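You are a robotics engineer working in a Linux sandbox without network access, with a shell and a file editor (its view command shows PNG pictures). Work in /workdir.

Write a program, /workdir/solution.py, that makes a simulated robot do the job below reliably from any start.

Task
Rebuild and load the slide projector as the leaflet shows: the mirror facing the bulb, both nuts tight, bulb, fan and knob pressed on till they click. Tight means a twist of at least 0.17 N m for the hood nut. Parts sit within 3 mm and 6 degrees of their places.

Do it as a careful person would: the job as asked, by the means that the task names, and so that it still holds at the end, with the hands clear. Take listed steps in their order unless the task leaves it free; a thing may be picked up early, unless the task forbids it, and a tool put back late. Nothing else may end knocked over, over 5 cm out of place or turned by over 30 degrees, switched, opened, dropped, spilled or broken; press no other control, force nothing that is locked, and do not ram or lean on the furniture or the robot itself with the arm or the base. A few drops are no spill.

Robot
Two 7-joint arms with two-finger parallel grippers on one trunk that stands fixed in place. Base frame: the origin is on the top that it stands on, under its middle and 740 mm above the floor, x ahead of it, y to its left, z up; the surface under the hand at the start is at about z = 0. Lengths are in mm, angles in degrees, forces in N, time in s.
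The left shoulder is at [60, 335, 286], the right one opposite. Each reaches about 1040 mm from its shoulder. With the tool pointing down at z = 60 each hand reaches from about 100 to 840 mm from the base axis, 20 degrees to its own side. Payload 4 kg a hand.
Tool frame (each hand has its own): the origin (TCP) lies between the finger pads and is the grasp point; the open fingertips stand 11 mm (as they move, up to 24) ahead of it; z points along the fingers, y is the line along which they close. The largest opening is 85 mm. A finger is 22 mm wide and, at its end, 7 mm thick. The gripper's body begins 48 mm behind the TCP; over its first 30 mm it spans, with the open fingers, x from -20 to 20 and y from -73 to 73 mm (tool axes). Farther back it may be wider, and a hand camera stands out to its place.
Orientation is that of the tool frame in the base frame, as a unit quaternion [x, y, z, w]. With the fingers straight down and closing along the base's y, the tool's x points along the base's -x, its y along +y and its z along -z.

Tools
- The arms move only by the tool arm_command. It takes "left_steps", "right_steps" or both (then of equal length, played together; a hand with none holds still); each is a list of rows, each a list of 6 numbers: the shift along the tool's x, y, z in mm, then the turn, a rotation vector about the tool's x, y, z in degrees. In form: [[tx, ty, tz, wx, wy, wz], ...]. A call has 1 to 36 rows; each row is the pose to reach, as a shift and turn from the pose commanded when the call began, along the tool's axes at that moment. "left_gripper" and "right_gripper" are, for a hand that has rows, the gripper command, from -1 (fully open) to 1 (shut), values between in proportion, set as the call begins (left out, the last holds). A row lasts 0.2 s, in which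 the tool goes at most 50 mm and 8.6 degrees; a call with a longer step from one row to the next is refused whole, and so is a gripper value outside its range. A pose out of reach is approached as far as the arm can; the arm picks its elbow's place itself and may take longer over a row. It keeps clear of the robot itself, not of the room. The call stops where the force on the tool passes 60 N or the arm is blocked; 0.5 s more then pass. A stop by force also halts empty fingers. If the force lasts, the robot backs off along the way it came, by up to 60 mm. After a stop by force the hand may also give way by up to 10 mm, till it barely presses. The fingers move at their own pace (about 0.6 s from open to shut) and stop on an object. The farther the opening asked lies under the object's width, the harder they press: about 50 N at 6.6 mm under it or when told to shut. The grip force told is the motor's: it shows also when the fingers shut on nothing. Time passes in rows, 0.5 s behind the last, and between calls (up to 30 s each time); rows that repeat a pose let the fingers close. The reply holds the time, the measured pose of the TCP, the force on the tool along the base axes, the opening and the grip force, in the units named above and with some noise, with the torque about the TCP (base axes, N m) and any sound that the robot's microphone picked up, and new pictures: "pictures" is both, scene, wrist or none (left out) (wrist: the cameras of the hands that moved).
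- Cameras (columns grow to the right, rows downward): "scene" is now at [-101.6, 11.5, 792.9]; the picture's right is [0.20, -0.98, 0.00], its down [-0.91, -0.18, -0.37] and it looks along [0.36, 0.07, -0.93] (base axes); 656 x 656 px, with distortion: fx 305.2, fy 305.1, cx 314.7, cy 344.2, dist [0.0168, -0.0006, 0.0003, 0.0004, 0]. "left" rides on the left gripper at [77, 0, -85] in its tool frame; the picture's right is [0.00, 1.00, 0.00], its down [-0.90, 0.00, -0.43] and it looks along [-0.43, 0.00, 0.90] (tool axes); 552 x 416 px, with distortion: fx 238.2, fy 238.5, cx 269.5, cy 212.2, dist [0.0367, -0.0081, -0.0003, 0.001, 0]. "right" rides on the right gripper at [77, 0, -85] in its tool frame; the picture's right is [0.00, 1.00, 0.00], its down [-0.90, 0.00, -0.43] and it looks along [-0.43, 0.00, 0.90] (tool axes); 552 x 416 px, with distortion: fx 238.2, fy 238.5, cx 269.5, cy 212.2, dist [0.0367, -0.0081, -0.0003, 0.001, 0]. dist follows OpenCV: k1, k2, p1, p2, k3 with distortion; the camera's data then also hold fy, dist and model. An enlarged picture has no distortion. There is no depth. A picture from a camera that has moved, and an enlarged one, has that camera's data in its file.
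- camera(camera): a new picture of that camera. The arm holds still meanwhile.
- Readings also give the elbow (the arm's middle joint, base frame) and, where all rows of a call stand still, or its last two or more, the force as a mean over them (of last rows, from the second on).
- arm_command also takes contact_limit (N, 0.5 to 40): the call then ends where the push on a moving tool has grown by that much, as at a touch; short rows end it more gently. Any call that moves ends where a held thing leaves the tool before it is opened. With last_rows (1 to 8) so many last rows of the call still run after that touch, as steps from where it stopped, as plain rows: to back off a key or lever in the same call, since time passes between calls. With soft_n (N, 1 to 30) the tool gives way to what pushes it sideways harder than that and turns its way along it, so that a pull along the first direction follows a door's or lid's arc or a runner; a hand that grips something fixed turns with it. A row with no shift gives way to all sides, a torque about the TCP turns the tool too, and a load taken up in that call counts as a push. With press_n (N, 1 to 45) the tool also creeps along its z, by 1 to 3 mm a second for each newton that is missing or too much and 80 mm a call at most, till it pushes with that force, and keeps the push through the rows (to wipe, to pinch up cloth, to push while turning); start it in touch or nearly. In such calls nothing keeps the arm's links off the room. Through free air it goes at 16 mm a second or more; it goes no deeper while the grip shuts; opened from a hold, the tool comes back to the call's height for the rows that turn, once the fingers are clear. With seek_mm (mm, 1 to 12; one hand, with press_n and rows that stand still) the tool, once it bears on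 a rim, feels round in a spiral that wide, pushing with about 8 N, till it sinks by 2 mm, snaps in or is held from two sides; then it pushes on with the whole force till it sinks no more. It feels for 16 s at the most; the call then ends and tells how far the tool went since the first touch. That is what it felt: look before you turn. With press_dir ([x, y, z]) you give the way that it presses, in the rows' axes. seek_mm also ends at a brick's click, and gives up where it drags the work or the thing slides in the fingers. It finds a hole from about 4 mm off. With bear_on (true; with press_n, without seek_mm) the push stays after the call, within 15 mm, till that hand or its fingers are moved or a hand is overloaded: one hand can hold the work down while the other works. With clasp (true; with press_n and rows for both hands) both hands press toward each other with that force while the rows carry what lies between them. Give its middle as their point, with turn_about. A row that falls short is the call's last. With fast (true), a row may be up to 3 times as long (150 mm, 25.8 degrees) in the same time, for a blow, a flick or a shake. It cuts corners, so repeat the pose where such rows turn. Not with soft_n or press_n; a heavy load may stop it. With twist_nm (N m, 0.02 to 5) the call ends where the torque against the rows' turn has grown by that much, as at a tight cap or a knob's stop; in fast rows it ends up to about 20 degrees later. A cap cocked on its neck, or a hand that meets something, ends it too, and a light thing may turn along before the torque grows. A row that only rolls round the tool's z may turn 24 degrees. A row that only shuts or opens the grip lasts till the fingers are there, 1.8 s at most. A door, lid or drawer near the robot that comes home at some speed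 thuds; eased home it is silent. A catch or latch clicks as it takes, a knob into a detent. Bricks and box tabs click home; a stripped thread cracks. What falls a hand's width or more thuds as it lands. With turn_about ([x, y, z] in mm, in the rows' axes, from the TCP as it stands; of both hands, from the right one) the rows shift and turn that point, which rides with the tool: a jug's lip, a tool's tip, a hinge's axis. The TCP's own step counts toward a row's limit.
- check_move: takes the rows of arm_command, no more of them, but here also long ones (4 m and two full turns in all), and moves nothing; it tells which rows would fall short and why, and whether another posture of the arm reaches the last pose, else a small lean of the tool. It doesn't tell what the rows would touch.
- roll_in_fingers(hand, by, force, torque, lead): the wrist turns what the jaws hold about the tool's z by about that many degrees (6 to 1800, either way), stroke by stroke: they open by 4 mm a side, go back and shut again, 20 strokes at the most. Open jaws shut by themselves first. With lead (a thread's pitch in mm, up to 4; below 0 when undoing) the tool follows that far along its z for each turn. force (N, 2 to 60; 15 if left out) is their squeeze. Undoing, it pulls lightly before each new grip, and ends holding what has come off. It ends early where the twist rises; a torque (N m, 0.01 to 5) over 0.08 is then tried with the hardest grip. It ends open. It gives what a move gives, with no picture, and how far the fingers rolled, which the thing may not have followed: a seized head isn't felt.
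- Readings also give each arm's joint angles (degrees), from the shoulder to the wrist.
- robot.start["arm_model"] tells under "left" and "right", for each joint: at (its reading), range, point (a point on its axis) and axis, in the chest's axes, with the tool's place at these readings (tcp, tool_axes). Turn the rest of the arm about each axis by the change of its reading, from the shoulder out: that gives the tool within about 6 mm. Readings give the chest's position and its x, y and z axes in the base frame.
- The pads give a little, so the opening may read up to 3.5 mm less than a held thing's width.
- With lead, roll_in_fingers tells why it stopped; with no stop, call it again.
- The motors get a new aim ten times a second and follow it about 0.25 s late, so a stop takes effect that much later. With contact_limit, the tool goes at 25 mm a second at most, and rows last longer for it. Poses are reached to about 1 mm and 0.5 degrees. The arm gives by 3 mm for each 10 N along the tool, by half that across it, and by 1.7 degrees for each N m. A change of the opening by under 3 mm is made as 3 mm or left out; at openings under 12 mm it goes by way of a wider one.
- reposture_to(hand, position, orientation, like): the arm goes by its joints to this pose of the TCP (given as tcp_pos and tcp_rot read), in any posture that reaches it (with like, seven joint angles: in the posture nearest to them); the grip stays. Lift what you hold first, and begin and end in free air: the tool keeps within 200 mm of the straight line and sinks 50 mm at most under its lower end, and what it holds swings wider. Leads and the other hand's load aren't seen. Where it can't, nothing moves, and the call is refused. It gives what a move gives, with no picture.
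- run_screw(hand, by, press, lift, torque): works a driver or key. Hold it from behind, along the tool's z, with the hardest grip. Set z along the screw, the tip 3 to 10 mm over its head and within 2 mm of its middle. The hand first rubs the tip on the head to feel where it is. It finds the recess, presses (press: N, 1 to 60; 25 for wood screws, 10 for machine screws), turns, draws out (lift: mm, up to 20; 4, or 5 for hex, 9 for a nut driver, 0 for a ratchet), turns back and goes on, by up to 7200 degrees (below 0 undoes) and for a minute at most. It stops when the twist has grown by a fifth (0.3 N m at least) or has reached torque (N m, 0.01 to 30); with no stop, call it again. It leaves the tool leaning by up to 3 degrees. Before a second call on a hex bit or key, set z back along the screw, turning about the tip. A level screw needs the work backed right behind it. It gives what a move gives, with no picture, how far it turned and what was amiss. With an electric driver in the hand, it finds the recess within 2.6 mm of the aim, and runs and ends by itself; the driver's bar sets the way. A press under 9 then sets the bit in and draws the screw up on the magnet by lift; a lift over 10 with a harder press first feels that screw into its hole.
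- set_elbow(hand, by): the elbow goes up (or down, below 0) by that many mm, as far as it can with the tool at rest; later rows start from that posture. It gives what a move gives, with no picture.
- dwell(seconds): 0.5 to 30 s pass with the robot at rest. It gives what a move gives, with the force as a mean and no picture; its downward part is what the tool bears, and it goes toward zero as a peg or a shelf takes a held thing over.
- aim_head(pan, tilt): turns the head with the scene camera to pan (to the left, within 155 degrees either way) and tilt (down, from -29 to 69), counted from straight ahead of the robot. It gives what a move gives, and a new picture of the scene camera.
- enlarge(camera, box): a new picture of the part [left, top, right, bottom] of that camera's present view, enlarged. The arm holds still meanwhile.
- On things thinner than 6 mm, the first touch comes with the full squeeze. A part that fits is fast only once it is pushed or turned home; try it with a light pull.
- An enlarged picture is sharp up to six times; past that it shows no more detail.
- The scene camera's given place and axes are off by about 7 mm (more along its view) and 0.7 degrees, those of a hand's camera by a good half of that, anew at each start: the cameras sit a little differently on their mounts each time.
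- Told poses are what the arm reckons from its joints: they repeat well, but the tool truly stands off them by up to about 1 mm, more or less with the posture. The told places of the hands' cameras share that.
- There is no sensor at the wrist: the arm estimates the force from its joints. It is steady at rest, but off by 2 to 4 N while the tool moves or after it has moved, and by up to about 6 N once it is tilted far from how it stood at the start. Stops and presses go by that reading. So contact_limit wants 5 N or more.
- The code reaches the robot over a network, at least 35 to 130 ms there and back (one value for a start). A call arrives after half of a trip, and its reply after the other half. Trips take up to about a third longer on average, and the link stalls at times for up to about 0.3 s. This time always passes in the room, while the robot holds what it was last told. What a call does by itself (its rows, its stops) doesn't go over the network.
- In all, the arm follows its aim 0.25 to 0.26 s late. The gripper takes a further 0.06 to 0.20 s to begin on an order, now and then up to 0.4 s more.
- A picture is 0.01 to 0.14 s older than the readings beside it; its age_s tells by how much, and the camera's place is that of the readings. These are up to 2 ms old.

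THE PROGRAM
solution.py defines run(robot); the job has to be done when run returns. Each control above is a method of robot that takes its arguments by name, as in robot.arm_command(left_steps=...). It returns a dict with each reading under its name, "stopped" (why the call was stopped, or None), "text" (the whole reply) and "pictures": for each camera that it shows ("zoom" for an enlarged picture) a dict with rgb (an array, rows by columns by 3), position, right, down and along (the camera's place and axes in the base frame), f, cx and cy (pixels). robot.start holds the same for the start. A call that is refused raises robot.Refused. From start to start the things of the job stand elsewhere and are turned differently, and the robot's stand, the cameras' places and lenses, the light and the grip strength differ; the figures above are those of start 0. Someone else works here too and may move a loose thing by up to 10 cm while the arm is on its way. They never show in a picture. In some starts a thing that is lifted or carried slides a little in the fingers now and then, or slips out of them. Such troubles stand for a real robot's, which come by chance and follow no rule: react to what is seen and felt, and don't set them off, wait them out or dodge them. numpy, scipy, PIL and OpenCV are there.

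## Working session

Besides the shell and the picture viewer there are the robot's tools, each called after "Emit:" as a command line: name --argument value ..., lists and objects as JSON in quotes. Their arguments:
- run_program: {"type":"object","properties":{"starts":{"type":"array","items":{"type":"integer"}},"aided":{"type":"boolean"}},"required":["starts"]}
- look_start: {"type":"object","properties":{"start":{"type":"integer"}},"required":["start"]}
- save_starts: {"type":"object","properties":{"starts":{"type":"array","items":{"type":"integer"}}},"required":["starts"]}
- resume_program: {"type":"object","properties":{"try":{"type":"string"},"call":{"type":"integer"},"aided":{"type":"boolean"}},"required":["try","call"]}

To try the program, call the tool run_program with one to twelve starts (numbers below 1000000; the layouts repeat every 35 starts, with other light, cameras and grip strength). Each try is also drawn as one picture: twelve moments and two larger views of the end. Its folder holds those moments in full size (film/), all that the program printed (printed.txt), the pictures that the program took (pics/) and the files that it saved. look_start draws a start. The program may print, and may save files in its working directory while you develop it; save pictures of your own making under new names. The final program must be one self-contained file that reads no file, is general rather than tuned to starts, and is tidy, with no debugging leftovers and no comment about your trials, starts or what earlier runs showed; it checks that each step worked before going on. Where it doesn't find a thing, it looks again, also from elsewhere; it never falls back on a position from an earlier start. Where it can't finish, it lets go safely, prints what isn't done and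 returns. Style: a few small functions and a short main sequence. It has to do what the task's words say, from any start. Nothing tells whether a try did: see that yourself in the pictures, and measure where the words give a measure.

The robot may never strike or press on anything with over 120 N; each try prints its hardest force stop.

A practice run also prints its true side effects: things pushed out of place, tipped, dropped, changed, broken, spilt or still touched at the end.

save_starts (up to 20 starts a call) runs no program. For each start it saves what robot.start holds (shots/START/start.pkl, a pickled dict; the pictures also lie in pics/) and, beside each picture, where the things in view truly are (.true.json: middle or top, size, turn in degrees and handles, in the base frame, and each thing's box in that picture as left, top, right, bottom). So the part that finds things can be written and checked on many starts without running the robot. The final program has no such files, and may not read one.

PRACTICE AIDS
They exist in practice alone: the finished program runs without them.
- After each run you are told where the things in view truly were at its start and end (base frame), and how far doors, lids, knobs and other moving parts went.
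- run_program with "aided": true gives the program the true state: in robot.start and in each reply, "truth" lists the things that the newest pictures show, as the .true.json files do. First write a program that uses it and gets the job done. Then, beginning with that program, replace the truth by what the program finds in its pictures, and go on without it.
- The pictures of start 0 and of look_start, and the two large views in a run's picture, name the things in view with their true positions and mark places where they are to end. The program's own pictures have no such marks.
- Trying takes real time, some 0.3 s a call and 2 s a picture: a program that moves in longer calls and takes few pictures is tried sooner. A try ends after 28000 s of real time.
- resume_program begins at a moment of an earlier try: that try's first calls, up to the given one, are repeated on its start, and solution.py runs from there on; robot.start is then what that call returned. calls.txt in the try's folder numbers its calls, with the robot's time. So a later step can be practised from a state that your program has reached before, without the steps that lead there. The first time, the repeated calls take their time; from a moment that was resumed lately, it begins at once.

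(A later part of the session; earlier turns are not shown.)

```bash
cd /workdir; ./sm 030 | cut -c1-600; for s in 18 21 22 23; do echo == $s; ./lg 030_start$s | grep -n -i "trouble\|review\|drag" | cut -c1-200; done; grep -n "force on\|passed 60\|60 N" runs/030_start22/log.txt | cut -c1-500
```

```text
030_start18  L1.30 L1.23 #73| fan:l0 g1.4 p16:1.2 p30:0.4! #96| bulb:l11* g-1.5 L1.13 bulb:r8 g-0.8 p16:0.2! #142| mirr:l1 g-0.4 i1.39 #161| REV[] rear:l0 g-0.6 i1.19 #189| heat:r14 g-0.6 p16:0.4 #211| fron:r14 g-1.2 i0.81 #228| REV[] hood:l1 g-0.0 i1.05 #254| rear:r2 g5.2 T2.5 #277| fron:r2 g5.8 T0.6 #304| knob:r4 g1.9 p16:0.8 p30:0.6 p40:0.1 #325| lens:r4 g0.7 p8:0.6 #345| maga:r0* g-0.2 L1.25 maga:l0 g1.6 i1.14 #386| whit:r9 g-0.8 i1.07 #405| blue:r2 g-0.0 i1.09 #423| yell:r2 g-0.4 i0.86 #443| gree:r2 g-0.2 i0.86 #462| red:r9 <<red slide it has turned too far in the fingers []>> L0.94 red:r
030_start19  L1.25 L1.07 #79| fan:l2 g1.3 p16:2.0 p30:0.8! #102| bulb:r4* g-1.0 L1.31 bulb:l7 g0.2 p16:2.2 p30:0.9! #149| mirr:l37 g-0.2 i1.08 #166| REV[] rear:l18 g-0.7 i0.85 #194| heat:l18 g-0.4 p16:0.6 #213| fron:l11 g-1.1 i0.98 #232| REV[] hood:l4 g-0.3 i0.95 #257| rear:l1 g4.4 T0.9 #281| fron:r2 g5.4 T0.7 #306| knob:l0 g1.6 p16:2.1 p30:2.1 p40:1.1! #332| lens:r13 g1.1 p8:0.7 #357| maga:r0 g1.5 i1.10 #377| whit:l0 g-0.5 i1.13 #396| blue:l0 g-0.2 i1.11 #413| yell:l0 g-0.1 i1.12 #431| gree:l0 g-0.3 i0.94 #448| red:l0 g0.2 i0.88 #465| oran:l0 g-0.0 i1.08 #482| REV[] REV[] #499|
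030_start20  L1.23 L1.15 #77| fan:r0 g1.5 p16:0.8! #98| bulb:r8 g-0.2 p16:1.2 p30:0.0! #120| mirr:l8 g-0.3 i1.38 #139| REV[] rear:l4 g-0.1 i1.06 #166| heat:l16 g-0.6 p16:-0.5 #185| fron:l16 g-0.6 i0.92 #204| REV[] hood:l0 g0.7 i1.07 #229| rear:r2 g5.6 T-3.9 #252| fron:r2 g5.0 T-1.7 #276| knob:r0 g2.1 p16:2.5 p30:1.2! #298| lens:r4 g1.0 p8:0.7 #319| maga:l0 g2.4 i1.19 #337| whit:l9 g-0.5 i1.01 #356| blue:l0 g0.0 i1.08 #373| yell:l1 g-0.6 i1.01 #391| gree:l0 g0.5 i0.72 #409| red:l1 g-0.4 i0.92 #427| oran:l0 g-0.0 i1.24 #445| REV[] REV[] #464|
030_start21  L1.29 L1.25 #74| fan:l4 g-1.0! #90| bulb:l13* g-0.2 L1.28 bulb:r7 <<bulb it does not show in the fingers []>> L1.22 bulb:r8 g0.2 p16:1.7 p30:0.6! #165| mirr:r29 g-0.6 i1.05 #185| REV[] rear:r0 g-1.4 i1.16 #209| heat:r16 g10.9 p16:0.6 #229| fron:l18 g0.0 i1.11 #247| REV[] hood:l0 g0.1 i1.04 #274| rear:r2 g5.2 T1.8 #298| fron:r4 <<front nut it slipped out of the fingers []>> L1.21 fron:r11* g-1.8 L1.28 fron:l12 <<front nut it slipped out of the fingers []>> L1.18 fron:r5 g5.4 T-0.7 #392| knob:r4 g1.7 p16:1.8 p30:0.6! #414| lens:r13 g-2.0 p8:-1.8 #439| maga:r0 g3.1 i1.15 #458| whit:r
030_start22  L1.21 L1.23 #76| fan:l6 g0.9 p16:1.1 p30:-0.1! #96| bulb:r4* g1.2 L1.28 bulb:r0 g-0.0 p16:2.0 p30:0.7! #145| mirr:r2 g-0.8 i1.22 #162| REV[] rear:r0 g-1.3 i1.00 #192| heat:l18 g10.1 p16:-0.3 #212| fron:l16 g-0.3 i0.92 #229| REV[] hood:l1 g-0.6 i1.12 #253| rear:r1 g6.3 T1.9 #280| fron:r2 g5.4 T0.4 #306| knob:l0 g1.0 p16:0.7 p30:-0.6! #331| lens:r13 g0.0 p8:-0.1 #351| maga:r0 g3.7 i1.19 #371| whit:l9 g-0.8 i1.04 #391| blue:r0 g0.2 i0.77 #411| yell:l0 g-0.1 i1.13 #431| gree:l0 g-0.3 i0.92 #450| red:l0 g0.4 i0.87 #469| oran:l0 g-0.0 i1.11 #488| REV[] REV['lens'] L0.97 L1.04 p8:0.2 #52
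030_start23  L1.35 L1.17 #73| fan:r0 g1.1 p16:1.1 p30:1.3 p40:0.1! #98| bulb:l8 g0.1 p16:1.0 p30:-0.0! #124| mirr:l8 g-0.8 i1.45 #142| REV[] rear:l2 g-0.8 i1.19 #170| heat:l16 g4.3 p16:-0.2 #189| fron:l18 g-0.8 i1.09 #206| REV[] hood:l5 g-0.1 i1.10 #230| rear:l1 g6.9 T4.0 <<rear nut the rear nut is not tight []>> L1.37 T1.8 #276| fron:r1 g5.1 T1.8 #298| knob:l2 g2.5 p16:1.3 p30:0.2! #320| lens:r4 <<lens the right arm did not get there: stopped in row 18 (right hand): the arm was blocked >> L1.19 lens:l4 g0.9 p8:0.4 #369| maga:r0 g2.6 i1.11 #389| whit:l7 g-0.5 i0.85 #409| blue:r0 g-0.5 i1.12 #4
== 18
82:review [] [24]
123:review [] [43]
249:trouble red slide it has turned too far in the fingers [] 
284:review [] [121]
289:review [] [123]
== 21
60:trouble bulb it does not show in the fingers [] 
91:review [] [29]
132:review [] [48]
157:trouble front nut it slipped out of the fingers [] 
171:trouble front nut it slipped out of the fingers [] 
222:trouble white slide it slipped out of the fingers [] 
309:review [] [132]
314:review [] [134]
== 22
83:review [] [24]
124:review [] [43]
267:review [] [113]
272:review ['lens'] [115]
285:review [] [119]
== 23
76:review [] [20]
117:review [] [39]
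139:trouble rear nut the rear nut is not tight [] 
170:trouble lens the right arm did not get there: stopped in row 18 (right hand): the arm was blocked (hand on something outside); the commanded pose is now the measured one [] 
271:review [] [112]
276:review [] [114]
99:   #89 t=226.9 arm_command left 15 [17.1  0.3 21.   0.  -0.1  0.1] {'contact_limit': 12} -> [376.6, 213.2, 88.2] F[-0.5, -0.6, 0.6] o16.0 q[ 40  43 -10 109  39  67  19] ["stopped in row 11 (left hand): the force on the tool changed by as much as was asked; the commanded pose now lies on the row's line, as far along as the tool got"]
105:   #94 t=239.2 arm_command left 18 [ 0.1 -0.  32.1 -0.1  0.2 -0.3] {'contact_limit': 16} -> [378.0, 225.6, 101.1] F[-1.2, -1.3, -0.8] o0.0 q[ 17  23  -1 124   1  34 -12] ["stopped in row 13 (left hand): the force on the tool changed by as much as was asked; the commanded pose now lies on the row's line, as far along as the tool got"]
107:   #95 t=241.4 arm_command left 17 [ 0.2 -0.3 31.1 -0.1  0.2 -0.3] {'contact_limit': 30} -> [377.8, 225.7, 99.9] F[-0.9, -1.2, -1.1] o0.0 q[ 18  23  -1 124   1  32 -12] ['heard: snap', "stopped in row 8 (left hand): the force on the tool changed by as much as was asked; the commanded pose now lies on the row's line, as far along as the tool got"]
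126:   #111 t=298.4 arm_command right 11 [ 1.1 -0.4 19.7 -0.1  0.1 -0. ] {'contact_limit': 8} -> [516.3, -183.2, 25.4] F[0.1, 0.0, 1.6] o17.6 q[ 20  45   6  97  -9  41 -40] ["stopped in row 9 (right hand): the force on the tool changed by as much as was asked; the commanded pose now lies on the row's line, as far along as the tool got"]
157:   #136 t=368.4 arm_command right 14 [-17.5  -0.8  17.1   0.1   0.1   0.1] {'contact_limit': 12} -> [384.1, 150.7, 84.5] F[-0.3, -0.4, 2.5] o17.6 q[ 29  61 -12  67 -33  71 124] ["stopped in row 12 (right hand): the force on the tool changed by as much as was asked; the commanded pose now lies on the row's line, as far along as the tool got"]
165:   #143 t=383.6 arm_command right 18 [-0.2 -0.  32.1 -0.   0.3 -0.1] {'contact_limit': 16} -> [372.3, 161.2, 111.4] F[-0.1, -0.1, 3.0] o0.0 q[ 71  48  27  74 -23  63  13] ["stopped in row 15 (right hand): the force on the tool changed by as much as was asked; the commanded pose now lies on the row's line, as far along as the tool got"]
167:   #144 t=386.3 arm_command right 18 [-2.  -0.2 32.  -0.2 -0.6 -0.1] {'contact_limit': 30} -> [372.6, 163.7, 110.1] F[-1.4, -0.9, 3.6] o0.0 q[ 71  49  27  73 -22  63  12] ['heard: snap', 'stops so far: 1, the hardest at 60 N', 'stopped in row 12 (right hand): the force on the tool passed its limit at 60 N (the readings are from after the stop); the commanded pose is now the measured one']
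169:   #145 t=387.9 arm_command right 5 [ -3.7   0.7 -30.3  -0.4  -0.3   0.1]  -> [370.7, 160.7, 140.2] F[-0.3, 0.6, -0.9] o0.0 q[ 72  46  27  72 -21  66  11] ['stops so far: 1, the hardest at 60 N']
172:   #146 t=391.6 arm_command right 11 [  64.  -237.3  -19.8    5.6   10.9  -48.4] {'right_gripper': -0.388235294117647} -> [214.9, 350.5, 160.3] F[-0.4, 1.2, 1.0] o59.5 q[ 79  53  13  51 -18  67  36] ['stops so far: 1, the hardest at 60 N']
174:   #148 t=393.9 arm_command right 7 [ 3.3  1.8 74.5 -0.   0.2 -0.8]  -> [212.4, 368.6, 87.7] F[0.0, 1.1, 0.6] o59.5 q[ 80  60  13  51 -19  60  38] ['stops so far: 1, the hardest at 60 N']
175:   #149 t=394.9 arm_command right 2 [ 0.1 -0.1  1.2  0.1 -0.2  0.1] {'contact_limit': 10} -> [212.1, 368.9, 86.5] F[-0.3, 1.7, 1.0] o59.5 q[ 80  60  13  51 -19  60  38] ['stops so far: 1, the hardest at 60 N']
176:   #150 t=396.6 arm_command right 6 [-5.2  0.  24.4  0.2 -0.1  0.1] {'contact_limit': 8} -> [212.4, 369.2, 61.8] F[-0.4, 0.4, 2.2] o59.5 q[ 79  61  12  52 -20  58  38] ['stops so far: 1, the hardest at 60 N']
177:   #151 t=398.0 arm_command right 3 [0. 0. 0. 0. 0. 0.] {'right_gripper': 1.0} -> [212.4, 369.3, 62.0] F[-0.2, 0.4, 2.2] o46.0 q[ 79  61  12  52 -20  58  38] ['stops so far: 1, the hardest at 60 N']
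178:   #152 t=400.9 arm_command right 12 [  6.3  -0.1 -29.3  -0.   -0.    0. ] {'contact_limit': 14} -> [212.6, 369.1, 91.5] F[0.5, 0.9, 0.2] o46.0 q[ 79  59  12  51 -19  61  38] ['stops so far: 1, the hardest at 60 N']
179:   #153 t=405.8 arm_command right 21 [-200.   111.4 -108.1   -4.1    0.1   19.1]  -> [372.7, 184.0, 155.1] F[0.5, 0.5, 0.6] o46.0 q[ 65  40  17  79 -22  54  43] ['stops so far: 1, the hardest at 60 N']
183:   #155 t=408.3 arm_command right 5 [-5.7  0.9 23.7  0.2  0.9 -0.2] {'contact_limit': 10} -> [373.2, 182.9, 130.4] F[-0.1, 1.7, 0.0] o46.0 q[ 64  42  15  82 -23  49  45] ['stops so far: 1, the hardest at 60 N']
187:   #157 t=410.2 arm_command right 3 [-1.7  0.1  9.4 -0.3 -0.   0.3] {'contact_limit': 10} -> [373.6, 183.9, 121.1] F[-0.4, 1.1, 0.0] o46.0 q[ 64  42  15  83 -23  47  45] ['stops so far: 1, the hardest at 60 N']
188:   #158 t=414.4 arm_command right 20 [-8.6 -0.3 35.2  0.4 -0.2 -0.1] {'contact_limit': 12} -> [373.0, 183.2, 96.0] F[-0.6, 0.3, 1.7] o46.0 q[ 63  44  14  84 -24  45  46] ['stops so far: 1, the hardest at 60 N', "stopped in row 18 (right hand): the force on the tool changed by as much as was asked; the commanded pose now lies on the row's line, as far along as the tool got"]
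190:   #159 t=415.8 arm_command right 3 [0. 0. 0. 0. 0. 0.] {'right_gripper': -0.24705882352941178} -> [373.1, 183.4, 96.0] F[-0.1, 1.0, 1.1] o52.8 q[ 63  44  14  84 -24  45  46] ['stops so far: 1, the hardest at 60 N']
191:   #160 t=417.7 arm_command right 7 [  9.7  -0.4 -43.9   0.   -0.   -0. ]  -> [372.6, 183.6, 141.0] F[1.0, 1.4, -0.3] o52.8 q[ 64  41  15  81 -22  50  44] ['stops so far: 1, the hardest at 60 N']
192:   #161 t=419.6 arm_command right 5 [  5.4  -0.2 -24.4  -0.    0.    0. ]  -> [373.4, 183.3, 165.9] F[0.2, 1.3, 0.2] o52.8 q[ 64  39  15  79 -20  54  42] ['stops so far: 1, the hardest at 60 N']
195:   #163 t=426.6 arm_command right 30 [-717.4    4.5 -398.8  -14.6   -5.8  131.5]  -> [301.7, -600.8, 397.8] F[1.0, 1.2, 0.1] o52.8 q[ 10  12  74  84 -12  92  15] ['stops so far: 1, the hardest at 60 N']
196:   #164 t=430.6 reposture_to right    -> [300.3, -599.9, 399.9] F[1.4, 1.0, 0.4] o52.8 q[-47   7   2  82   0  91   1] ['stops so far: 1, the hardest at 60 N']
197:   #165 t=435.2 arm_command left 17 [-63.3 147.9  44.   -6.8   8.1  64.2] {'left_gripper': -1.0} -> [367.8, 454.3, 355.6] F[-0.3, 0.1, -0.9] o85.2 q[ -6  -3  23 101  -7  76  46] ['stops so far: 1, the hardest at 60 N']
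198:   #166 t=439.3 arm_command left 18 [ 25.3 159.5 131.3 -13.6   3.7  67.1] {'left_gripper': -1.0} -> [366.9, 285.0, 235.0] F[1.2, -1.8, 0.2] o85.2 q[  6   5  14 118 -19  60 103] ['stops so far: 1, the hardest at 60 N']
199:   #168 t=442.1 arm_command left 10 [ 53.7 -24.1   2.3 -14.  -12.9 -28.1] {'left_gripper': -1.0} -> [394.6, 234.9, 247.0] F[0.0, -0.3, 0.2] o85.2 q[ 18  20  14  97 -13  80  58] ['stops so far: 1, the hardest at 60 N']
200:   #169 t=444.6 arm_command left 10 [ 75.1  12.4  -5.3   6.8 -21.5 -36.8] {'left_gripper': -1.0} -> [424.5, 164.2, 252.5] F[-1.1, 1.0, -0.3] o85.2 q[ 36  38  22  72  -9 102  10] ['stops so far: 1, the hardest at 60 N']
201:   #171 t=448.9 arm_command left 18 [-47.3  53.4  27.2  45.   -0.3  78.1] {'left_gripper': -1.0} -> [352.9, 139.3, 252.8] F[-0.1, 0.4, -1.3] o85.2 q[ 58  18   3 103  26  76  50] ['stops so far: 1, the hardest at 60 N']
208:   #173 t=458.1 arm_command left 30 [-415.9  242.9   69.   -42.     6.5 -158. ]  -> [300.4, 599.4, 400.9] F[-0.8, -1.8, -1.5] o85.2 q[ 1  8 58 84 -7 91  9] ['stops so far: 1, the hardest at 60 N']
209:   #174 t=461.4 reposture_to left    -> [300.0, 599.5, 400.0] F[-1.0, -1.1, -1.6] o85.2 q[-47   6   2  83   0  91   1] ['stops so far: 1, the hardest at 60 N']
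210:   #175 t=469.4 arm_command right 36 [-747.8 -570.4  243.5   -0.3    0.1 -151.6] {'right_gripper': -0.388235294117647} -> [223.8, 337.6, 156.2] F[0.8, 1.8, 0.4] o58.8 q[ 68  66 -39  29  35  91  18] ['stops so far: 1, the hardest at 60 N']
212:   #177 t=471.9 arm_command right 7 [ 1.7 -2.8 69.8 -0.1  0.1 -0.5]  -> [220.7, 337.8, 85.9] F[0.2, 0.4, -0.2] o58.8 q[ 66  69 -40  38  37  81  14] ['stops so far: 1, the hardest at 60 N']
213:   #178 t=472.8 arm_command right 2 [ 0.7  0.   1.1  0.3  0.1 -0. ] {'contact_limit': 10} -> [220.7, 338.9, 85.5] F[-0.2, 0.8, 0.4] o58.8 q[ 66  69 -40  37  37  82  15] ['stops so far: 1, the hardest at 60 N']
214:   #179 t=474.8 arm_command right 7 [-0.4 -0.1 25.7 -0.2 -0.1 -0. ] {'contact_limit': 8} -> [220.6, 338.0, 59.7] F[0.1, 0.4, 0.6] o58.8 q[ 66  71 -39  39  38  78  14] ['stops so far: 1, the hardest at 60 N']
215:   #180 t=476.1 arm_command right 3 [0. 0. 0. 0. 0. 0.] {'right_gripper': 1.0} -> [220.6, 337.9, 59.6] F[0.1, 0.4, 0.7] o46.0 q[ 66  71 -39  39  38  78  14] ['stops so far: 1, the hardest at 60 N']
216:   #181 t=478.9 arm_command right 11 [ -0.    0.2 -30.    0.    0.    0. ] {'contact_limit': 14} -> [220.8, 338.4, 90.1] F[0.8, 0.7, -0.4] o46.0 q[ 67  69 -39  37  37  82  15] ['stops so far: 1, the hardest at 60 N']
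217:   #182 t=483.5 arm_command right 20 [-235.7   92.2  -61.9    0.    -0.1   20.4]  -> [367.5, 132.7, 152.9] F[-0.1, 0.1, 0.6] o46.0 q[ 36  47 -40  75  31  69   5] ['stops so far: 1, the hardest at 60 N']
218:   #183 t=485.0 set_elbow right   {'by': 26.761577203704366} -> [367.5, 132.9, 152.4] F[0.6, 0.3, -0.2] o46.0 q[ 45  43 -22  76  16  65  15] ['stops so far: 1, the hardest at 60 N']
222:   #185 t=488.7 arm_command right 4 [-0.7  0.2 23.1  0.2  0.2 -0.6] {'contact_limit': 10} -> [367.4, 132.1, 129.0] F[0.1, 0.9, 0.3] o46.0 q[ 45  44 -21  77  17  61  15] ['stops so far: 1, the hardest at 60 N']
226:   #187 t=490.7 arm_command right 3 [ 0.4  0.3  9.9  0.1 -0.1  0.2] {'contact_limit': 10} -> [367.7, 132.3, 119.2] F[0.4, 1.1, 0.2] o46.0 q[ 45  45 -21  78  17  61  16] ['stops so far: 1, the hardest at 60 N']
227:   #188 t=494.9 arm_command right 20 [ 0.2  0.2 36.1 -0.4 -0.1  0.1] {'contact_limit': 12} -> [367.7, 131.7, 93.7] F[0.2, -0.1, 1.4] o46.0 q[ 45  47 -20  79  18  57  15] ['stops so far: 1, the hardest at 60 N', "stopped in row 18 (right hand): the force on the tool changed by as much as was asked; the commanded pose now lies on the row's line, as far along as the tool got"]
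229:   #189 t=496.3 arm_command right 3 [0. 0. 0. 0. 0. 0.] {'right_gripper': -0.24705882352941178} -> [367.9, 132.2, 93.7] F[0.8, 1.5, 1.0] o52.8 q[ 45  47 -20  79  18  57  15] ['stops so far: 1, the hardest at 60 N']
230:   #190 t=498.2 arm_command right 7 [ -0.1   0.1 -45.   -0.   -0.   -0. ]  -> [368.0, 132.4, 139.0] F[0.8, -0.1, 0.1] o52.8 q[ 45  44 -22  76  17  63  16] ['stops so far: 1, the hardest at 60 N']
231:   #191 t=499.9 arm_command right 5 [ -0.1   0.1 -25.    0.   -0.    0. ]  -> [368.3, 132.2, 164.4] F[0.7, 0.3, 0.6] o52.8 q[ 45  42 -22  74  16  67  16] ['stops so far: 1, the hardest at 60 N']
235:   #193 t=506.6 arm_command right 28 [-736.9   11.8 -230.5    0.6   -0.1  131.8]  -> [301.3, -601.2, 396.7] F[-0.5, 0.8, 0.3] o52.8 q[-27   6  25  84  -3  91   4] ['stops so far: 1, the hardest at 60 N']
< truncated lines 81-288 >
...1, 101.9] F[-1.8, -1.8, -0.5] o50.1 q[ 12  21 -33 133  20  30  35] ['stops so far: 1, the hardest at 60 N', "stopped in row 17 (left hand): the force on the tool changed by as much as was asked; the commanded pose now lies on the row's line, as far along as the tool got"]
582:   #447 t=1453.6 arm_command left 3 [0. 0. 0. 0. 0. 0.] {'left_gripper': -0.3411764705882352} -> [273.2, 149.1, 101.9] F[-1.6, -1.9, -1.2] o56.8 q[ 12  21 -33 133  21  30  35] ['stops so far: 1, the hardest at 60 N']
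583:   #448 t=1455.5 arm_command left 7 [  1.    0.3 -45.    0.   -0.    0. ]  -> [273.1, 148.7, 146.9] F[-0.4, -0.6, -1.1] o56.8 q[  6  14 -39 129  12  40  43] ['stops so far: 1, the hardest at 60 N']
584:   #449 t=1457.2 arm_command left 5 [  0.5   0.1 -25.    0.    0.   -0. ]  -> [273.1, 149.8, 171.7] F[0.6, -1.1, -1.1] o56.8 q[  3  11 -41 126   9  45  47] ['stops so far: 1, the hardest at 60 N']
588:   #451 t=1460.2 arm_command left 9 [157.9   6.4   5.1  -1.5  -3.4 -19. ] {'left_gripper': -0.48235294117647065} -> [249.0, -7.3, 169.4] F[-0.5, -1.4, -0.2] o62.8 q[ 36  26 -34 106  16  56   1] ['stops so far: 1, the hardest at 60 N']
589:   #452 t=1462.3 arm_command left 8 [171.9 146.1   1.8   0.8   2.8 -19.1] {'left_gripper': -0.48235294117647065} -> [143.0, -206.7, 163.6] F[-0.7, 0.0, -1.3] o62.8 q[ 67  41 -25  77  17  65 -35] ['stops so far: 1, the hardest at 60 N']
591:   #454 t=1464.7 arm_command left 7 [ 1.  -1.8 73.5  0.1  0.1  0.1]  -> [144.4, -205.7, 89.6] F[-0.9, -0.5, -0.8] o62.8 q[ 68  46 -22  83  20  55 -37] ['stops so far: 1, the hardest at 60 N']
592:   #455 t=1465.6 arm_command left 2 [ 0.8  0.2  1.2 -0.1 -0.4 -0. ] {'contact_limit': 10} -> [144.7, -206.8, 88.6] F[-0.3, -0.3, -0.3] o62.8 q[ 68  47 -23  82  19  55 -37] ['stops so far: 1, the hardest at 60 N']
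593:   #456 t=1467.6 arm_command left 7 [-0.1 -0.2 25.2  0.2  0.3  0. ] {'contact_limit': 8} -> [144.5, -206.7, 63.6] F[-1.1, -0.3, -2.9] o62.8 q[ 69  49 -21  83  20  52 -38] ['stops so far: 1, the hardest at 60 N']
594:   #457 t=1469.1 arm_command left 3 [0. 0. 0. 0. 0. 0.] {'left_gripper': 1.0} -> [144.5, -206.7, 63.8] F[-1.1, -0.3, -2.9] o50.1 q[ 69  49 -21  83  20  52 -38] ['stops so far: 1, the hardest at 60 N']
595:   #458 t=1471.9 arm_command left 11 [ -0.1  -0.1 -30.   -0.    0.    0. ] {'contact_limit': 14} -> [145.0, -206.8, 94.0] F[-1.2, 0.0, -4.0] o50.1 q[ 69  46 -22  82  19  56 -37] ['stops so far: 1, the hardest at 60 N']
596:   #459 t=1476.3 arm_command left 19 [-108.2 -182.7  -45.6   -0.2   -2.4   19. ]  -> [244.5, -18.8, 139.3] F[-0.1, -1.5, -1.7] o50.1 q[ 39  30 -33 107  20  51  -4] ['stops so far: 1, the hardest at 60 N']
597:   #460 t=1479.9 arm_command left 15 [-141.1  -58.9  -22.6    1.3    2.2   19.2]  -> [272.4, 130.2, 167.0] F[-0.5, 0.4, -1.6] o50.1 q[  9  14 -40 125  13  46  39] ['stops so far: 1, the hardest at 60 N']
601:   #462 t=1484.2 arm_command left 5 [-0.4  1.1 28.9 -0.4  1.1 -0.6] {'contact_limit': 10} -> [271.9, 130.4, 137.8] F[-0.1, -1.3, -1.6] o50.1 q[ 11  17 -38 128  16  39  36] ['stops so far: 1, the hardest at 60 N']
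605:   #464 t=1487.8 arm_command left 3 [-0.4  0.5 10.3 -0.1  0.1 -0. ] {'contact_limit': 10} -> [271.1, 131.4, 128.0] F[-0.2, -0.4, -1.0] o50.1 q[ 11  18 -38 129  17  36  35] ['stops so far: 1, the hardest at 60 N']
606:   #465 t=1491.8 arm_command left 21 [-0.1 -0.5 38.5 -0.1 -0.4 -0. ] {'contact_limit': 12} -> [271.5, 131.0, 102.0] F[-0.7, -1.7, -0.4] o50.1 q[ 16  22 -33 131  22  32  30] ['stops so far: 1, the hardest at 60 N', "stopped in row 17 (left hand): the force on the tool changed by as much as was asked; the commanded pose now lies on the row's line, as far along as the tool got"]
608:   #466 t=1493.1 arm_command left 3 [0. 0. 0. 0. 0. 0.] {'left_gripper': -0.3411764705882352} -> [271.7, 130.8, 101.9] F[0.2, -1.2, -1.6] o56.8 q[ 16  22 -33 131  22  32  30] ['stops so far: 1, the hardest at 60 N']
609:   #467 t=1495.1 arm_command left 7 [  0.5   0.2 -45.    0.    0.   -0. ]  -> [271.6, 130.2, 146.8] F[0.2, -0.7, -2.3] o56.8 q[ 10  16 -39 127  14  41  38] ['stops so far: 1, the hardest at 60 N']
610:   #468 t=1496.7 arm_command left 5 [  0.3   0.1 -25.   -0.   -0.   -0. ]  -> [272.2, 130.9, 172.1] F[0.4, -1.4, -3.2] o56.8 q[  6  13 -41 125  10  46  42] ['stops so far: 1, the hardest at 60 N']
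614:   #470 t=1499.7 arm_command left 9 [131.5  36.    4.6  -0.9  -2.4 -18.8] {'left_gripper': -0.48235294117647065} -> [221.7, 3.9, 169.0] F[-0.7, -1.0, -1.2] o62.8 q[ 37  23 -35 111  16  53  -2] ['stops so far: 1, the hardest at 60 N']
615:   #471 t=1501.9 arm_command left 8 [128.9 140.9   2.7   0.2   1.9 -19.1] {'left_gripper': -0.48235294117647065} -> [111.7, -152.4, 164.2] F[-1.4, -1.0, -1.3] o62.8 q[ 66  35 -27  90  17  59 -40] ['stops so far: 1, the hardest at 60 N']
617:   #473 t=1504.2 arm_command left 7 [-0.6 -0.8 74.   0.3  0.1 -0.2]  -> [111.8, -151.0, 90.1] F[1.4, 0.1, -0.8] o62.8 q[ 69  41 -24  96  21  48 -43] ['stops so far: 1, the hardest at 60 N']
618:   #474 t=1505.2 arm_command left 2 [ 0.1  0.6  1.5 -0.  -0.1 -0.3] {'contact_limit': 10} -> [110.9, -151.5, 88.8] F[0.6, 0.1, -1.2] o62.8 q[ 69  41 -24  96  21  48 -44] ['stops so far: 1, the hardest at 60 N']
619:   #475 t=1507.1 arm_command left 7 [ 0.2 -0.4 25.2 -0.  -0.1  0.3] {'contact_limit': 8} -> [110.9, -151.4, 63.4] F[0.6, -1.1, -0.9] o62.8 q[ 70  43 -23  97  22  45 -44] ['stops so far: 1, the hardest at 60 N']
620:   #476 t=1508.7 arm_command left 3 [0. 0. 0. 0. 0. 0.] {'left_gripper': 1.0} -> [110.9, -151.4, 64.3] F[0.4, -0.4, -0.8] o50.1 q[ 70  43 -23  97  22  45 -44] ['stops so far: 1, the hardest at 60 N']
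621:   #477 t=1511.4 arm_command left 11 [ -0.1   0.  -30.    0.   -0.    0. ] {'contact_limit': 14} -> [111.3, -151.5, 94.4] F[-0.7, 0.3, -0.6] o50.1 q[ 69  40 -24  95  20  49 -43] ['stops so far: 1, the hardest at 60 N']
622:   #478 t=1515.1 arm_command left 15 [ -63.6 -158.9  -45.7   -0.    -1.2   18.1]  -> [213.3, -13.5, 140.0] F[-0.9, -1.7, -1.2] o50.1 q[ 40  28 -35 112  20  49  -9] ['stops so far: 1, the hardest at 60 N']
623:   #479 t=1518.0 arm_command left 12 [-110.1  -84.4  -25.     1.     1.4   20.3]  -> [270.1, 112.3, 167.0] F[0.6, 0.0, -2.7] o50.1 q[ 10  16 -43 123  16  46  33] ['stops so far: 1, the hardest at 60 N']
627:   #481 t=1522.8 arm_command left 5 [-1.5  0.4 28.4 -0.6  1.2 -0.2] {'contact_limit': 10} -> [269.7, 113.7, 138.6] F[-0.6, 0.3, -2.7] o50.1 q[ 11  19 -42 126  18  40  32] ['stops so far: 1, the hardest at 60 N']
631:   #483 t=1527.1 arm_command left 3 [-0.5 -0.2 10.2  0.  -0.4 -0.1] {'contact_limit': 10} -> [270.0, 113.6, 128.5] F[-0.9, 0.4, -1.4] o50.1 q[ 13  21 -40 127  20  38  30] ['stops so far: 1, the hardest at 60 N']
632:   #484 t=1531.1 arm_command left 21 [-0.9 -0.1 38.1  0.3  0.2 -0.1] {'contact_limit': 12} -> [270.2, 114.0, 102.3] F[-1.0, -0.8, -1.5] o50.1 q[ 17  24 -36 129  25  33  25] ['stops so far: 1, the hardest at 60 N', "stopped in row 17 (left hand): the force on the tool changed by as much as was asked; the commanded pose now lies on the row's line, as far along as the tool got"]
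634:   #485 t=1532.5 arm_command left 3 [0. 0. 0. 0. 0. 0.] {'left_gripper': -0.3411764705882352} -> [270.2, 114.0, 102.3] F[-0.6, -0.9, -2.8] o56.8 q[ 17  24 -36 129  25  33  25] ['stops so far: 1, the hardest at 60 N']
635:   #486 t=1534.4 arm_command left 7 [  0.6   0.1 -45.    0.    0.    0. ]  -> [269.8, 114.6, 147.5] F[0.0, -0.7, -2.2] o56.8 q[ 11  18 -42 126  17  42  33] ['stops so far: 1, the hardest at 60 N']
636:   #487 t=1536.0 arm_command left 5 [  0.4   0.1 -25.   -0.   -0.    0. ]  -> [270.4, 114.1, 172.4] F[-1.3, 0.2, -1.4] o56.8 q[  8  15 -44 123  13  47  36] ['stops so far: 1, the hardest at 60 N']
639:   #489 t=1539.9 arm_command left 12 [-70.4  41.1 -88.5   0.4  -0.7 -57.4] {'left_gripper': -1.0} -> [237.4, 190.0, 259.1] F[-1.0, -1.4, -1.5] o85.2 q[-15 -10 -44 122  -8  66  14] ['stops so far: 1, the hardest at 60 N']
640:   #491 t=1543.4 arm_command left 14 [ 76.5  47.1   0.3  15.8 -27.1  59. ] {'left_gripper': -1.0} -> [267.3, 105.2, 259.6] F[-1.4, -1.0, -2.8] o85.2 q[ 26  31 -58  98  32  96   8] ['stops so far: 1, the hardest at 60 N']
641:   #492 t=1545.1 set_elbow left   {'by': 29.91186750085577} -> [267.3, 105.3, 259.6] F[-1.2, -0.7, -3.1] o85.2 q[ 41  23 -32  98  24  90  19] ['stops so far: 1, the hardest at 60 N']
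642:   #494 t=1549.4 arm_command left 18 [-46.7 -54.   27.5 -44.8  -0.2 -78.2] {'left_gripper': -1.0} -> [329.4, 150.5, 259.1] F[0.5, -0.9, -1.9] o85.2 q[ 19  27 -10  89  -5  93 -19] ['stops so far: 1, the hardest at 60 N']
653:   #496 t=1568.2 arm_command left 20 [-8.8 88.8 14.6 19.  25.7 71.2] {'left_gripper': -1.0} -> [300.6, 65.2, 250.2] F[0.4, 0.8, -1.8] o85.2 q[ 24  12 -28 105   6  64  28] ['stops so far: 1, the hardest at 60 N']
654:   #498 t=1572.5 arm_command left 18 [ 76.4 -46.4   0.9 -15.7 -27.3 -58.5] {'left_gripper': -1.0} -> [356.7, -4.2, 249.1] F[-0.8, -0.5, -1.4] o85.2 q[ 36  44 -13  61  -4 104 -25] ['stops so far: 1, the hardest at 60 N']
655:   #500 t=1576.5 arm_command left 16 [-23.4  46.5  13.1  30.1   0.3  52. ] {'left_gripper': -1.0} -> [314.4, -37.1, 250.2] F[-0.4, -0.2, -3.4] o85.2 q[ 52  44 -22  61  21 106  10] ['stops so far: 1, the hardest at 60 N']
661:   #502 t=1587.2 arm_command left 3 [0. 0. 0. 0. 0. 0.] {'left_gripper': -1.0} -> [314.4, -37.1, 250.2] F[-0.5, -0.3, -3.5] o85.2 q[ 52  44 -22  61  21 106  10] ['stops so far: 1, the hardest at 60 N']
662:   #503 t=1588.2 arm_command left 2 [-0.5 -0.  -0.9  0.   0.   0. ]  -> [314.5, -37.0, 251.3] F[-0.3, -0.4, -3.1] o85.2 q[ 52  44 -22  61  21 106  10] ['stops so far: 1, the hardest at 60 N']
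663:   #504 t=1590.8 arm_command left 9 [-137.6  -68.2   -5.    -6.4   14.8  -14.8] {'left_gripper': -1.0} -> [366.5, 87.4, 324.3] F[-0.6, -4.3, -0.9] o85.2 q[ 30  23 -20  78  12  95  16] ['stops so far: 1, the hardest at 60 N']
664:   #506 t=1594.6 arm_command left 15 [-63.3 -30.9  21.6 -21.6   6.1 -62.7] {'left_gripper': -1.0} -> [368.1, 161.4, 319.8] F[-0.5, 1.0, -4.0] o85.2 q[ 14  13  -6  91  -9  86 -18] ['stops so far: 1, the hardest at 60 N']
665:   #507 t=1598.4 arm_command left 16 [ -3.7 -73.9   7.2 -25.2  -9.1 -80.1] {'left_gripper': -1.0} -> [362.4, 233.4, 305.2] F[-0.6, 1.0, 0.2] o85.2 q[ -1   5  10 110 -30  77 -63] ['stops so far: 1, the hardest at 60 N']
666:   #509 t=1601.3 arm_command left 11 [-61.3 -74.4  40.1   8.3  27.1  31.4] {'left_gripper': -1.0} -> [280.8, 168.5, 301.1] F[1.4, -1.6, -0.7] o85.2 q[ 21  -4 -12 111  -3  72 -83] ['stops so far: 1, the hardest at 60 N']
667:   #510 t=1604.2 arm_command left 12 [-87.8 -69.5  38.4 -13.5  29.   56.8] {'left_gripper': -1.0} -> [171.6, 141.7, 264.3] F[-0.4, -0.6, -1.1] o85.2 q[ 42 -19 -43 133  20  56 -89] ['stops so far: 1, the hardest at 60 N']
671:   #512 t=1619.2 arm_command left 13 [ 132.1   40.7 -123.9  -15.5    0.6    2.7] {'left_gripper': -1.0} -> [218.3, 95.3, 437.5] F[-1.4, -1.8, -1.1] o85.2 q[ 58 -25 -11 109  15  68 -59] ['stops so far: 1, the hardest at 60 N']
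672:   #513 t=1622.4 arm_command left 13 [-24.9 -10.7 199.8  20.7 -38.1  41.7] {'left_gripper': -1.0} -> [291.9, 45.6, 256.2] F[-2.6, 0.2, -1.3] o85.2 q[ 50  21 -18  94  20  81 -22] ['stops so far: 1, the hardest at 60 N']
673:   #514 t=1624.5 arm_command left 8 [ 65.2 -25.9   3.1 -10.5  -0.9  28. ] {'left_gripper': -1.0} -> [353.6, 12.9, 249.6] F[-0.5, -1.6, -0.1] o85.2 q[ 39  31 -21  79  16  86  16] ['stops so far: 1, the hardest at 60 N']
674:   #516 t=1628.0 arm_command left 14 [ 26.1  39.4  -1.1  23.2 -13.5  55.9] {'left_gripper': -1.0} -> [320.6, -19.9, 243.9] F[0.0, -0.4, -3.0] o85.2 q[ 53  32 -30  89  40  85  45] ['stops so far: 1, the hardest at 60 N']
675:   #518 t=1631.8 arm_command left 15 [-23.8   7.1  13.8 -15.7  17.5 -62.8] {'left_gripper': -1.0} -> [335.6, 3.6, 244.2] F[-0.3, -1.0, -2.0] o85.2 q[ 40  24 -21  90  16  73   7] ['stops so far: 1, the hardest at 60 N']
676:   #519 t=1635.3 arm_command left 15 [-20.2 -24.9   5.2 -24.4   1.  -75.2] {'left_gripper': -1.0} -> [354.7, 30.3, 244.4] F[-1.6, -0.5, -0.1] o85.2 q[ 28  19  -9  97 -12  65 -35] ['stops so far: 1, the hardest at 60 N']
677:   #520 t=1638.7 arm_command left 14 [ 14.2 -21.3  -6.  -14.2 -11.6 -66.9] {'left_gripper': -1.0} -> [367.8, 53.3, 243.3] F[0.2, -0.6, -0.7] o85.2 q[ 21  16   1 108 -35  60 -73] ['stops so far: 1, the hardest at 60 N']
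681:   #522 t=1647.2 arm_command left 15 [-26.1   6.5  57.6   9.   21.2  78.8] {'left_gripper': 1.0} -> [358.1, 2.3, 207.0] F[-1.2, -0.7, -3.0] o0.0 q[ 36  18 -10 106  -3  46 -37] ['stops so far: 1, the hardest at 60 N']
682:   #523 t=1650.9 arm_command left 16 [-19.   42.1 133.   16.9   0.4  91. ] {'left_gripper': 1.0} -> [341.2, -61.6, 81.7] F[-0.9, 0.2, -0.2] o0.0 q[ 51  36 -15 107  39  35   1] ['stops so far: 1, the hardest at 60 N']
683:   #524 t=1651.9 arm_command left 2 [ 0.5 -0.4 -1.3 -0.1 -0.1 -0.1] {'contact_limit': 10} -> [341.4, -63.0, 83.5] F[-2.2, -0.8, -0.3] o0.0 q[ 51  36 -16 106  39  36   2] ['stops so far: 1, the hardest at 60 N']
684:   #525 t=1656.4 arm_command left 21 [-38.5   0.5   0.5   0.1   0.2  -0.1] {'contact_limit': 8} -> [344.2, -32.8, 83.5] F[-1.1, -2.4, -0.2] o0.0 q[ 49  34 -15 112  40  32   1] ['stops so far: 1, the hardest at 60 N', "stopped in row 20 (left hand): the force on the tool changed by as much as was asked; the commanded pose now lies on the row's line, as far along as the tool got"]
686:   #526 t=1658.1 arm_command left 6 [ 29.6  -3.9 -13.7  -0.1  -0.5   0.1]  -> [341.2, -62.0, 97.8] F[-1.0, -1.0, -1.4] o0.0 q[ 51  35 -17 106  37  39   3] ['stops so far: 1, the hardest at 60 N']
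688:   #527 t=1662.5 arm_command left 14 [-111.3   35.2 -167.2  -14.2   -5.2  -43.9] {'left_gripper': -1.0} -> [275.5, 55.0, 250.9] F[-1.0, -0.2, -1.8] o84.8 q[ 36  10 -18 107   4  64  -4] ['stops so far: 1, the hardest at 60 N']
689:   #529 t=1666.4 arm_command left 16 [ 76.4  45.7   0.6  15.7 -27.1  58.9] {'left_gripper': -1.0} -> [287.3, -33.4, 250.0] F[-0.2, -2.1, -2.6] o84.8 q[ 57  38 -26  76  31  97  27] ['stops so far: 1, the hardest at 60 N']
690:   #531 t=1671.5 arm_command left 22 [-46.6 -53.4  27.1 -45.3  -0.2 -77.9] {'left_gripper': -1.0} -> [356.6, -3.6, 250.7] F[0.9, -1.3, -1.8] o84.8 q[ 37  43 -10  62  -5 103 -23] ['stops so far: 1, the hardest at 60 N']
696:   #533 t=1683.7 arm_command left 3 [0. 0. 0. 0. 0. 0.] {'left_gripper': -1.0} -> [356.6, -3.6, 250.7] F[1.0, -1.3, -1.8] o84.8 q[ 37  43 -10  62  -5 103 -23] ['stops so far: 1, the hardest at 60 N']
697:   #534 t=1684.6 arm_command left 2 [-0.5  0.  -0.9 -0.   0.  -0. ]  -> [356.7, -3.6, 250.7] F[0.8, -1.2, -1.9] o84.8 q[ 37  43 -10  62  -5 103 -23] ['stops so far: 1, the hardest at 60 N']
698:   #535 t=1690.1 arm_command left 24 [-320.4 -535.8    9.6  -18.2   26.2  -68.8]  -> [298.0, 599.4, 402.1] F[0.5, -0.4, -0.1] o84.8 q[-26   6  26  83  -2  91   4] ['stops so far: 1, the hardest at 60 N']
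```

```bash
cd /workdir; OMP_NUM_THREADS=1 python3 leaf.py 030_start18 030_start19 030_start20 030_start21 030_start22 030_start23; cat lg
```

```text
#!/bin/bash
# lg RUN_startK [from-regex] [v]   (v: with calls)
f=/workdir/runs/$1/log.txt
if [ -n "$3" ]; then sed -n "/${2:-.}/,\$p" $f | sed -e 's/arm_command //; s/the force on the tool changed by as much as was asked; the commanded pose now lies on the row.s line, as far along as the tool got/TOUCH/; s/\([0-9]\.[0-9][0-9]\)[0-9]*/\1/g; s/  */ /g' | cut -c1-${W:-330}
else sed -n "/${2:-.}/,\$p" $f | grep -v '^   #' | grep -v '^    \|^  File\|^Traceback\|^ $' | sed 's/  */ /g' | cut -c1-200; fi
```

View /workdir/tmp/leaf.jpg

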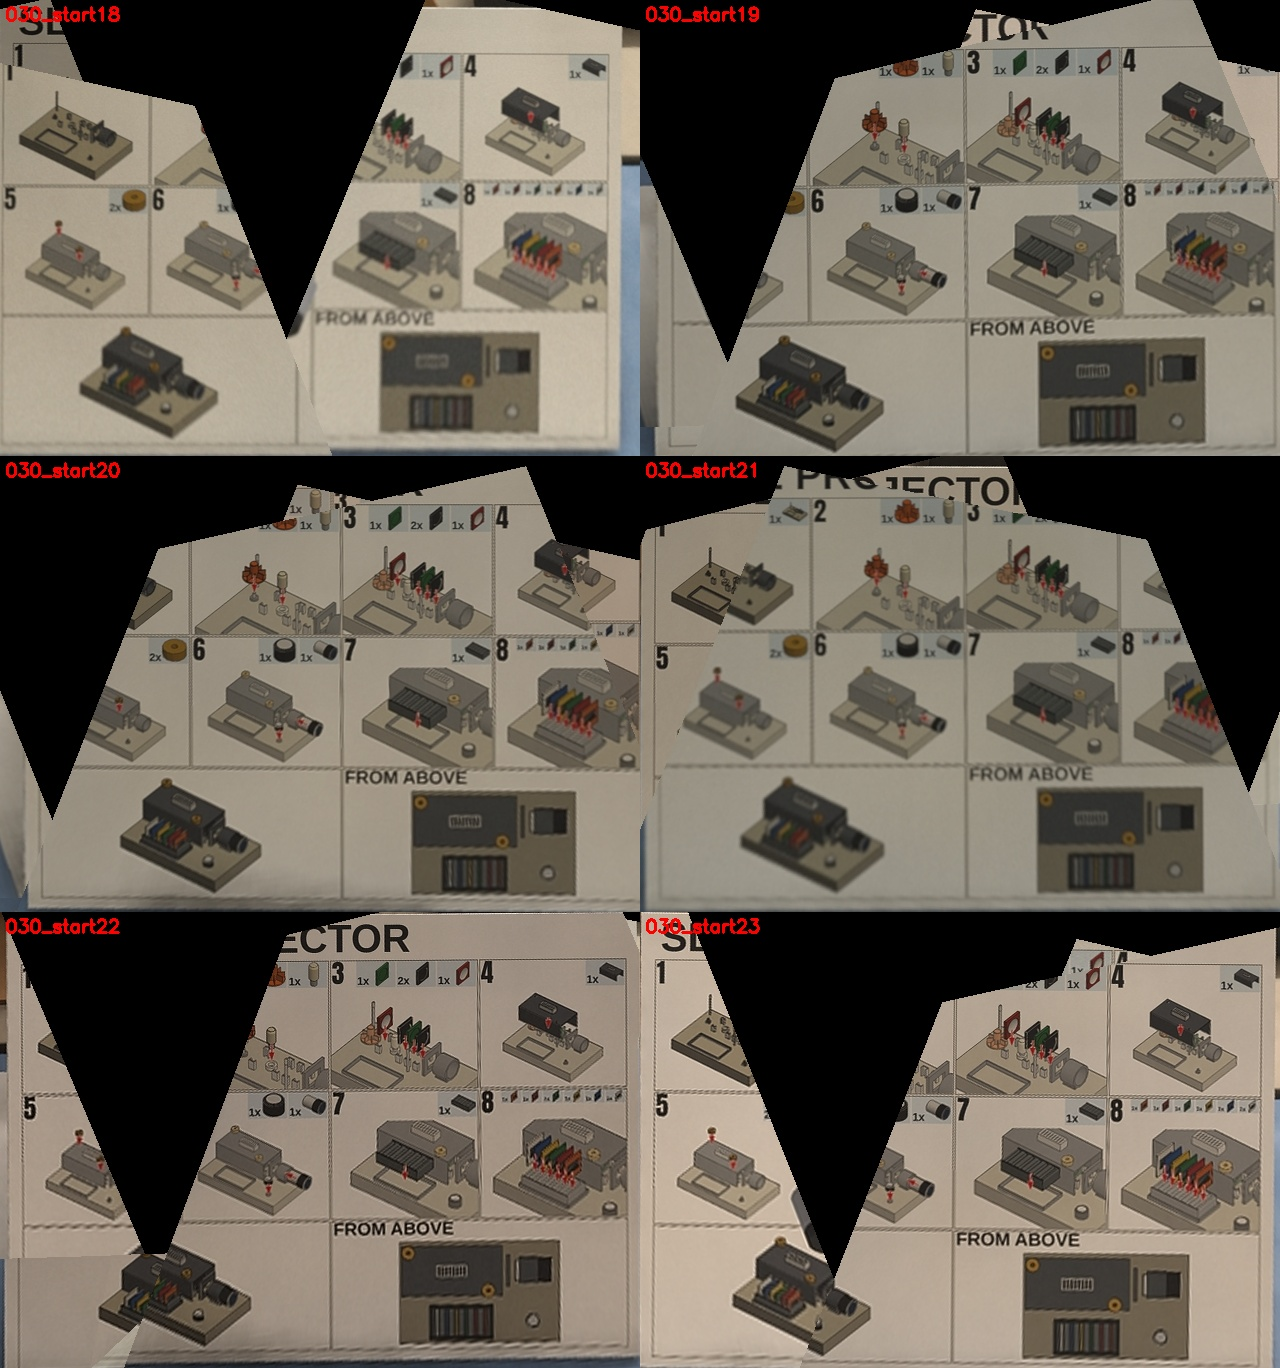

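```bash
cd /workdir; W=260 ./lg 030_start18 'plan knob' v | sed '/checkpoint knob/q' | tail -22; echo; W=260 ./lg 030_start19 'gap knob' v | sed '/checkpoint knob/q' | tail -12
```

```text
held knob 0.70 [ 0.26 -0.79 0.08 -0.26 -0.11 0.2 ] [61]
there body 0.69 [ 0.45 0.29 -1.45 -0.14] 
pin body 0.79 [-0.15 -0.12 -0.02 0.1 ] [62]
 #314 t=1135.8 right 5 [11.1 1.6 23. 0.4 0.3 -0.1] {'contact_limit': 10} -> [229.5, -331.9, 96.9] F[-0.4, -0.4, 1.7] o27.6 q[ 0 25 -5 132 6 48 2] 
held knob 0.90 [-0.06 -0.35 0.1 -0.05 -0.11 0.04] [63]
there body 0.63 [ 0. 0.17 -1.02 0.14] 
pin body 0.71 [ 0. -0.07 -0.04 0.02] [64]
 #316 t=1137.6 right 3 [ 4.9 0.4 7.8 -0. 0.1 -0.2] {'contact_limit': 10} -> [230.7, -331.1, 88.0] F[-0.1, -1.5, 1.2] o27.6 q[ 0 27 -5 132 6 46 2] 
 #317 t=1140.2 right 15 [11.4 1.1 24.8 -0. 0.1 -0.2] {'contact_limit': 12} -> [231.4, -331.7, 74.7] F[-2.3, -0.5, 2.2] o27.6 q[ 0 29 -4 133 6 43 2] ["stopped in row 10 (right hand): TOUCH"]
gap knob 1.99 [-0.07 0.66 1.99] False 
 #318 t=1141.5 right 3 [0. 0. 0. 0. 0. 0.] {'right_gripper': 0.17} -> [231.3, -331.7, 74.8] F[-1.0, -0.9, 3.2] o35.1 q[ 0 29 -4 133 6 43 1] 
 #319 t=1143.5 right 7 [-18.7 -0.4 -40.9 0. 0. 0. ] -> [230.9, -332.1, 119.4] F[-0.6, -1.3, -0.2] o35.1 q[ 0 21 -5 131 5 53 3] 
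 #320 t=1145.8 right 6 [ 5.6 -1.3 5.7 -0.5 9.6 0.1] {'right_gripper': 1.0} -> [233.7, -330.4, 112.1] F[0.6, -0.6, 1.3] o0.0 q[ -2 16 -6 138 5 42 4] 
 #321 t=1147.0 right 3 [ 2.1 -0.2 8.9 -0.1 0.2 0.2] {'contact_limit': 10} -> [233.6, -329.9, 102.9] F[-0.8, -0.2, 1.1] o0.0 q[ -1 17 -5 138 5 40 3] 
 #322 t=1149.9 right 17 [ 8. 0.4 30.9 -0.1 0.2 0.2] {'contact_limit': 16} -> [234.4, -330.2, 87.8] F[0.0, -0.4, 3.4] o0.0 q[ -1 20 -5 140 6 36 2] ["stopped in row 12 (right hand): TOUCH"]
press 16 0.83 0 
 #323 t=1151.9 right 17 [ 6.9 -0.1 30.1 -0.1 -0.1 -0.2] {'contact_limit': 30} -> [235.2, -330.3, 87.6] F[3.3, 3.0, 6.2] o0.0 q[ -1 20 -5 140 6 35 2] ["stopped in row 7 (right hand): TOUCH"]
press 30 0.63 0 
 #324 t=1153.4 right 10 [ 8.4 -0.5 39.8 0. -0.4 -0.3] {'contact_limit': 40} -> [237.2, -330.5, 87.1] F[1.7, -1.3, 6.6] o0.0 q[ -1 20 -5 140 6 35 2] ["stopped in row 5 (right hand): TOUCH"]
press 40 0.13 0 
 #325 t=1154.9 right 5 [-11.3 -1.1 -29. -0.2 -0.6 -0.1] -> [232.8, -329.6, 117.1] F[-0.1, -0.7, 1.5] o0.0 q[ -1 15 -6 137 5 43 3] 
==== checkpoint knob call 325 cpu 119.61 

 #325 t=1176.5 left 3 [0. 0. 0. 0. 0. 0.] {'left_gripper': 0.17} -> [289.7, -29.3, 71.6] F[1.4, -0.3, -1.1] o35.4 q[ 40 37 -26 109 26 39 -19] 
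 #326 t=1178.5 left 7 [ 0.6 -0.6 -45. -0. 0. 0. ] -> [290.0, -29.0, 116.4] F[0.7, -0.3, -1.4] o35.4 q[ 38 33 -29 106 22 46 -16] 
 #327 t=1180.6 left 5 [-1. 0.6 15.3 -0.7 -0.8 0.1] {'left_gripper': 1.0} -> [288.8, -28.7, 101.1] F[1.7, 0.6, 0.7] o0.0 q[ 38 35 -28 107 22 44 -16] 
 #328 t=1181.6 left 2 [ 0.1 -0.5 0.1 -0.1 -0.1 -0. ] {'contact_limit': 10} -> [288.9, -28.6, 101.3] F[1.6, 0.6, 0.8] o0.0 q[ 38 34 -28 107 22 44 -16] 
 #329 t=1184.7 left 18 [ 0.1 -0.3 32.3 -0.1 -0.1 0.1] {'contact_limit': 16} -> [289.4, -28.6, 87.2] F[0.8, 0.5, 2.0] o0.0 q[ 39 36 -27 107 24 42 -16] ["stopped in row 12 (left hand): TOUCH"]
press 16 2.16 0 
 #330 t=1187.0 left 18 [-0.1 0.1 32.2 0. -0. 0.1] {'contact_limit': 30} -> [289.6, -28.8, 87.2] F[1.4, 0.9, 3.4] o0.0 q[ 39 36 -27 107 23 42 -16] ["stopped in row 9 (left hand): TOUCH"]
press 30 2.16 0 
 #331 t=1188.8 left 10 [-0.5 0.2 42.2 -0.1 -0.1 0.1] {'contact_limit': 40} -> [290.0, -28.7, 86.2] F[1.5, 0.1, 0.8] o0.0 q[ 39 36 -27 107 23 42 -16] ['heard: snap', "stopped in row 6 (left hand): TOUCH"]
press 40 1.16 1 
 #332 t=1190.4 left 5 [ -0.5 0.6 -29.8 0. -0. 0.1] -> [289.9, -27.5, 116.0] F[1.6, 0.7, -0.8] o0.0 q[ 37 33 -29 106 21 46 -13] 
==== checkpoint knob call 332 cpu 119.04 
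```

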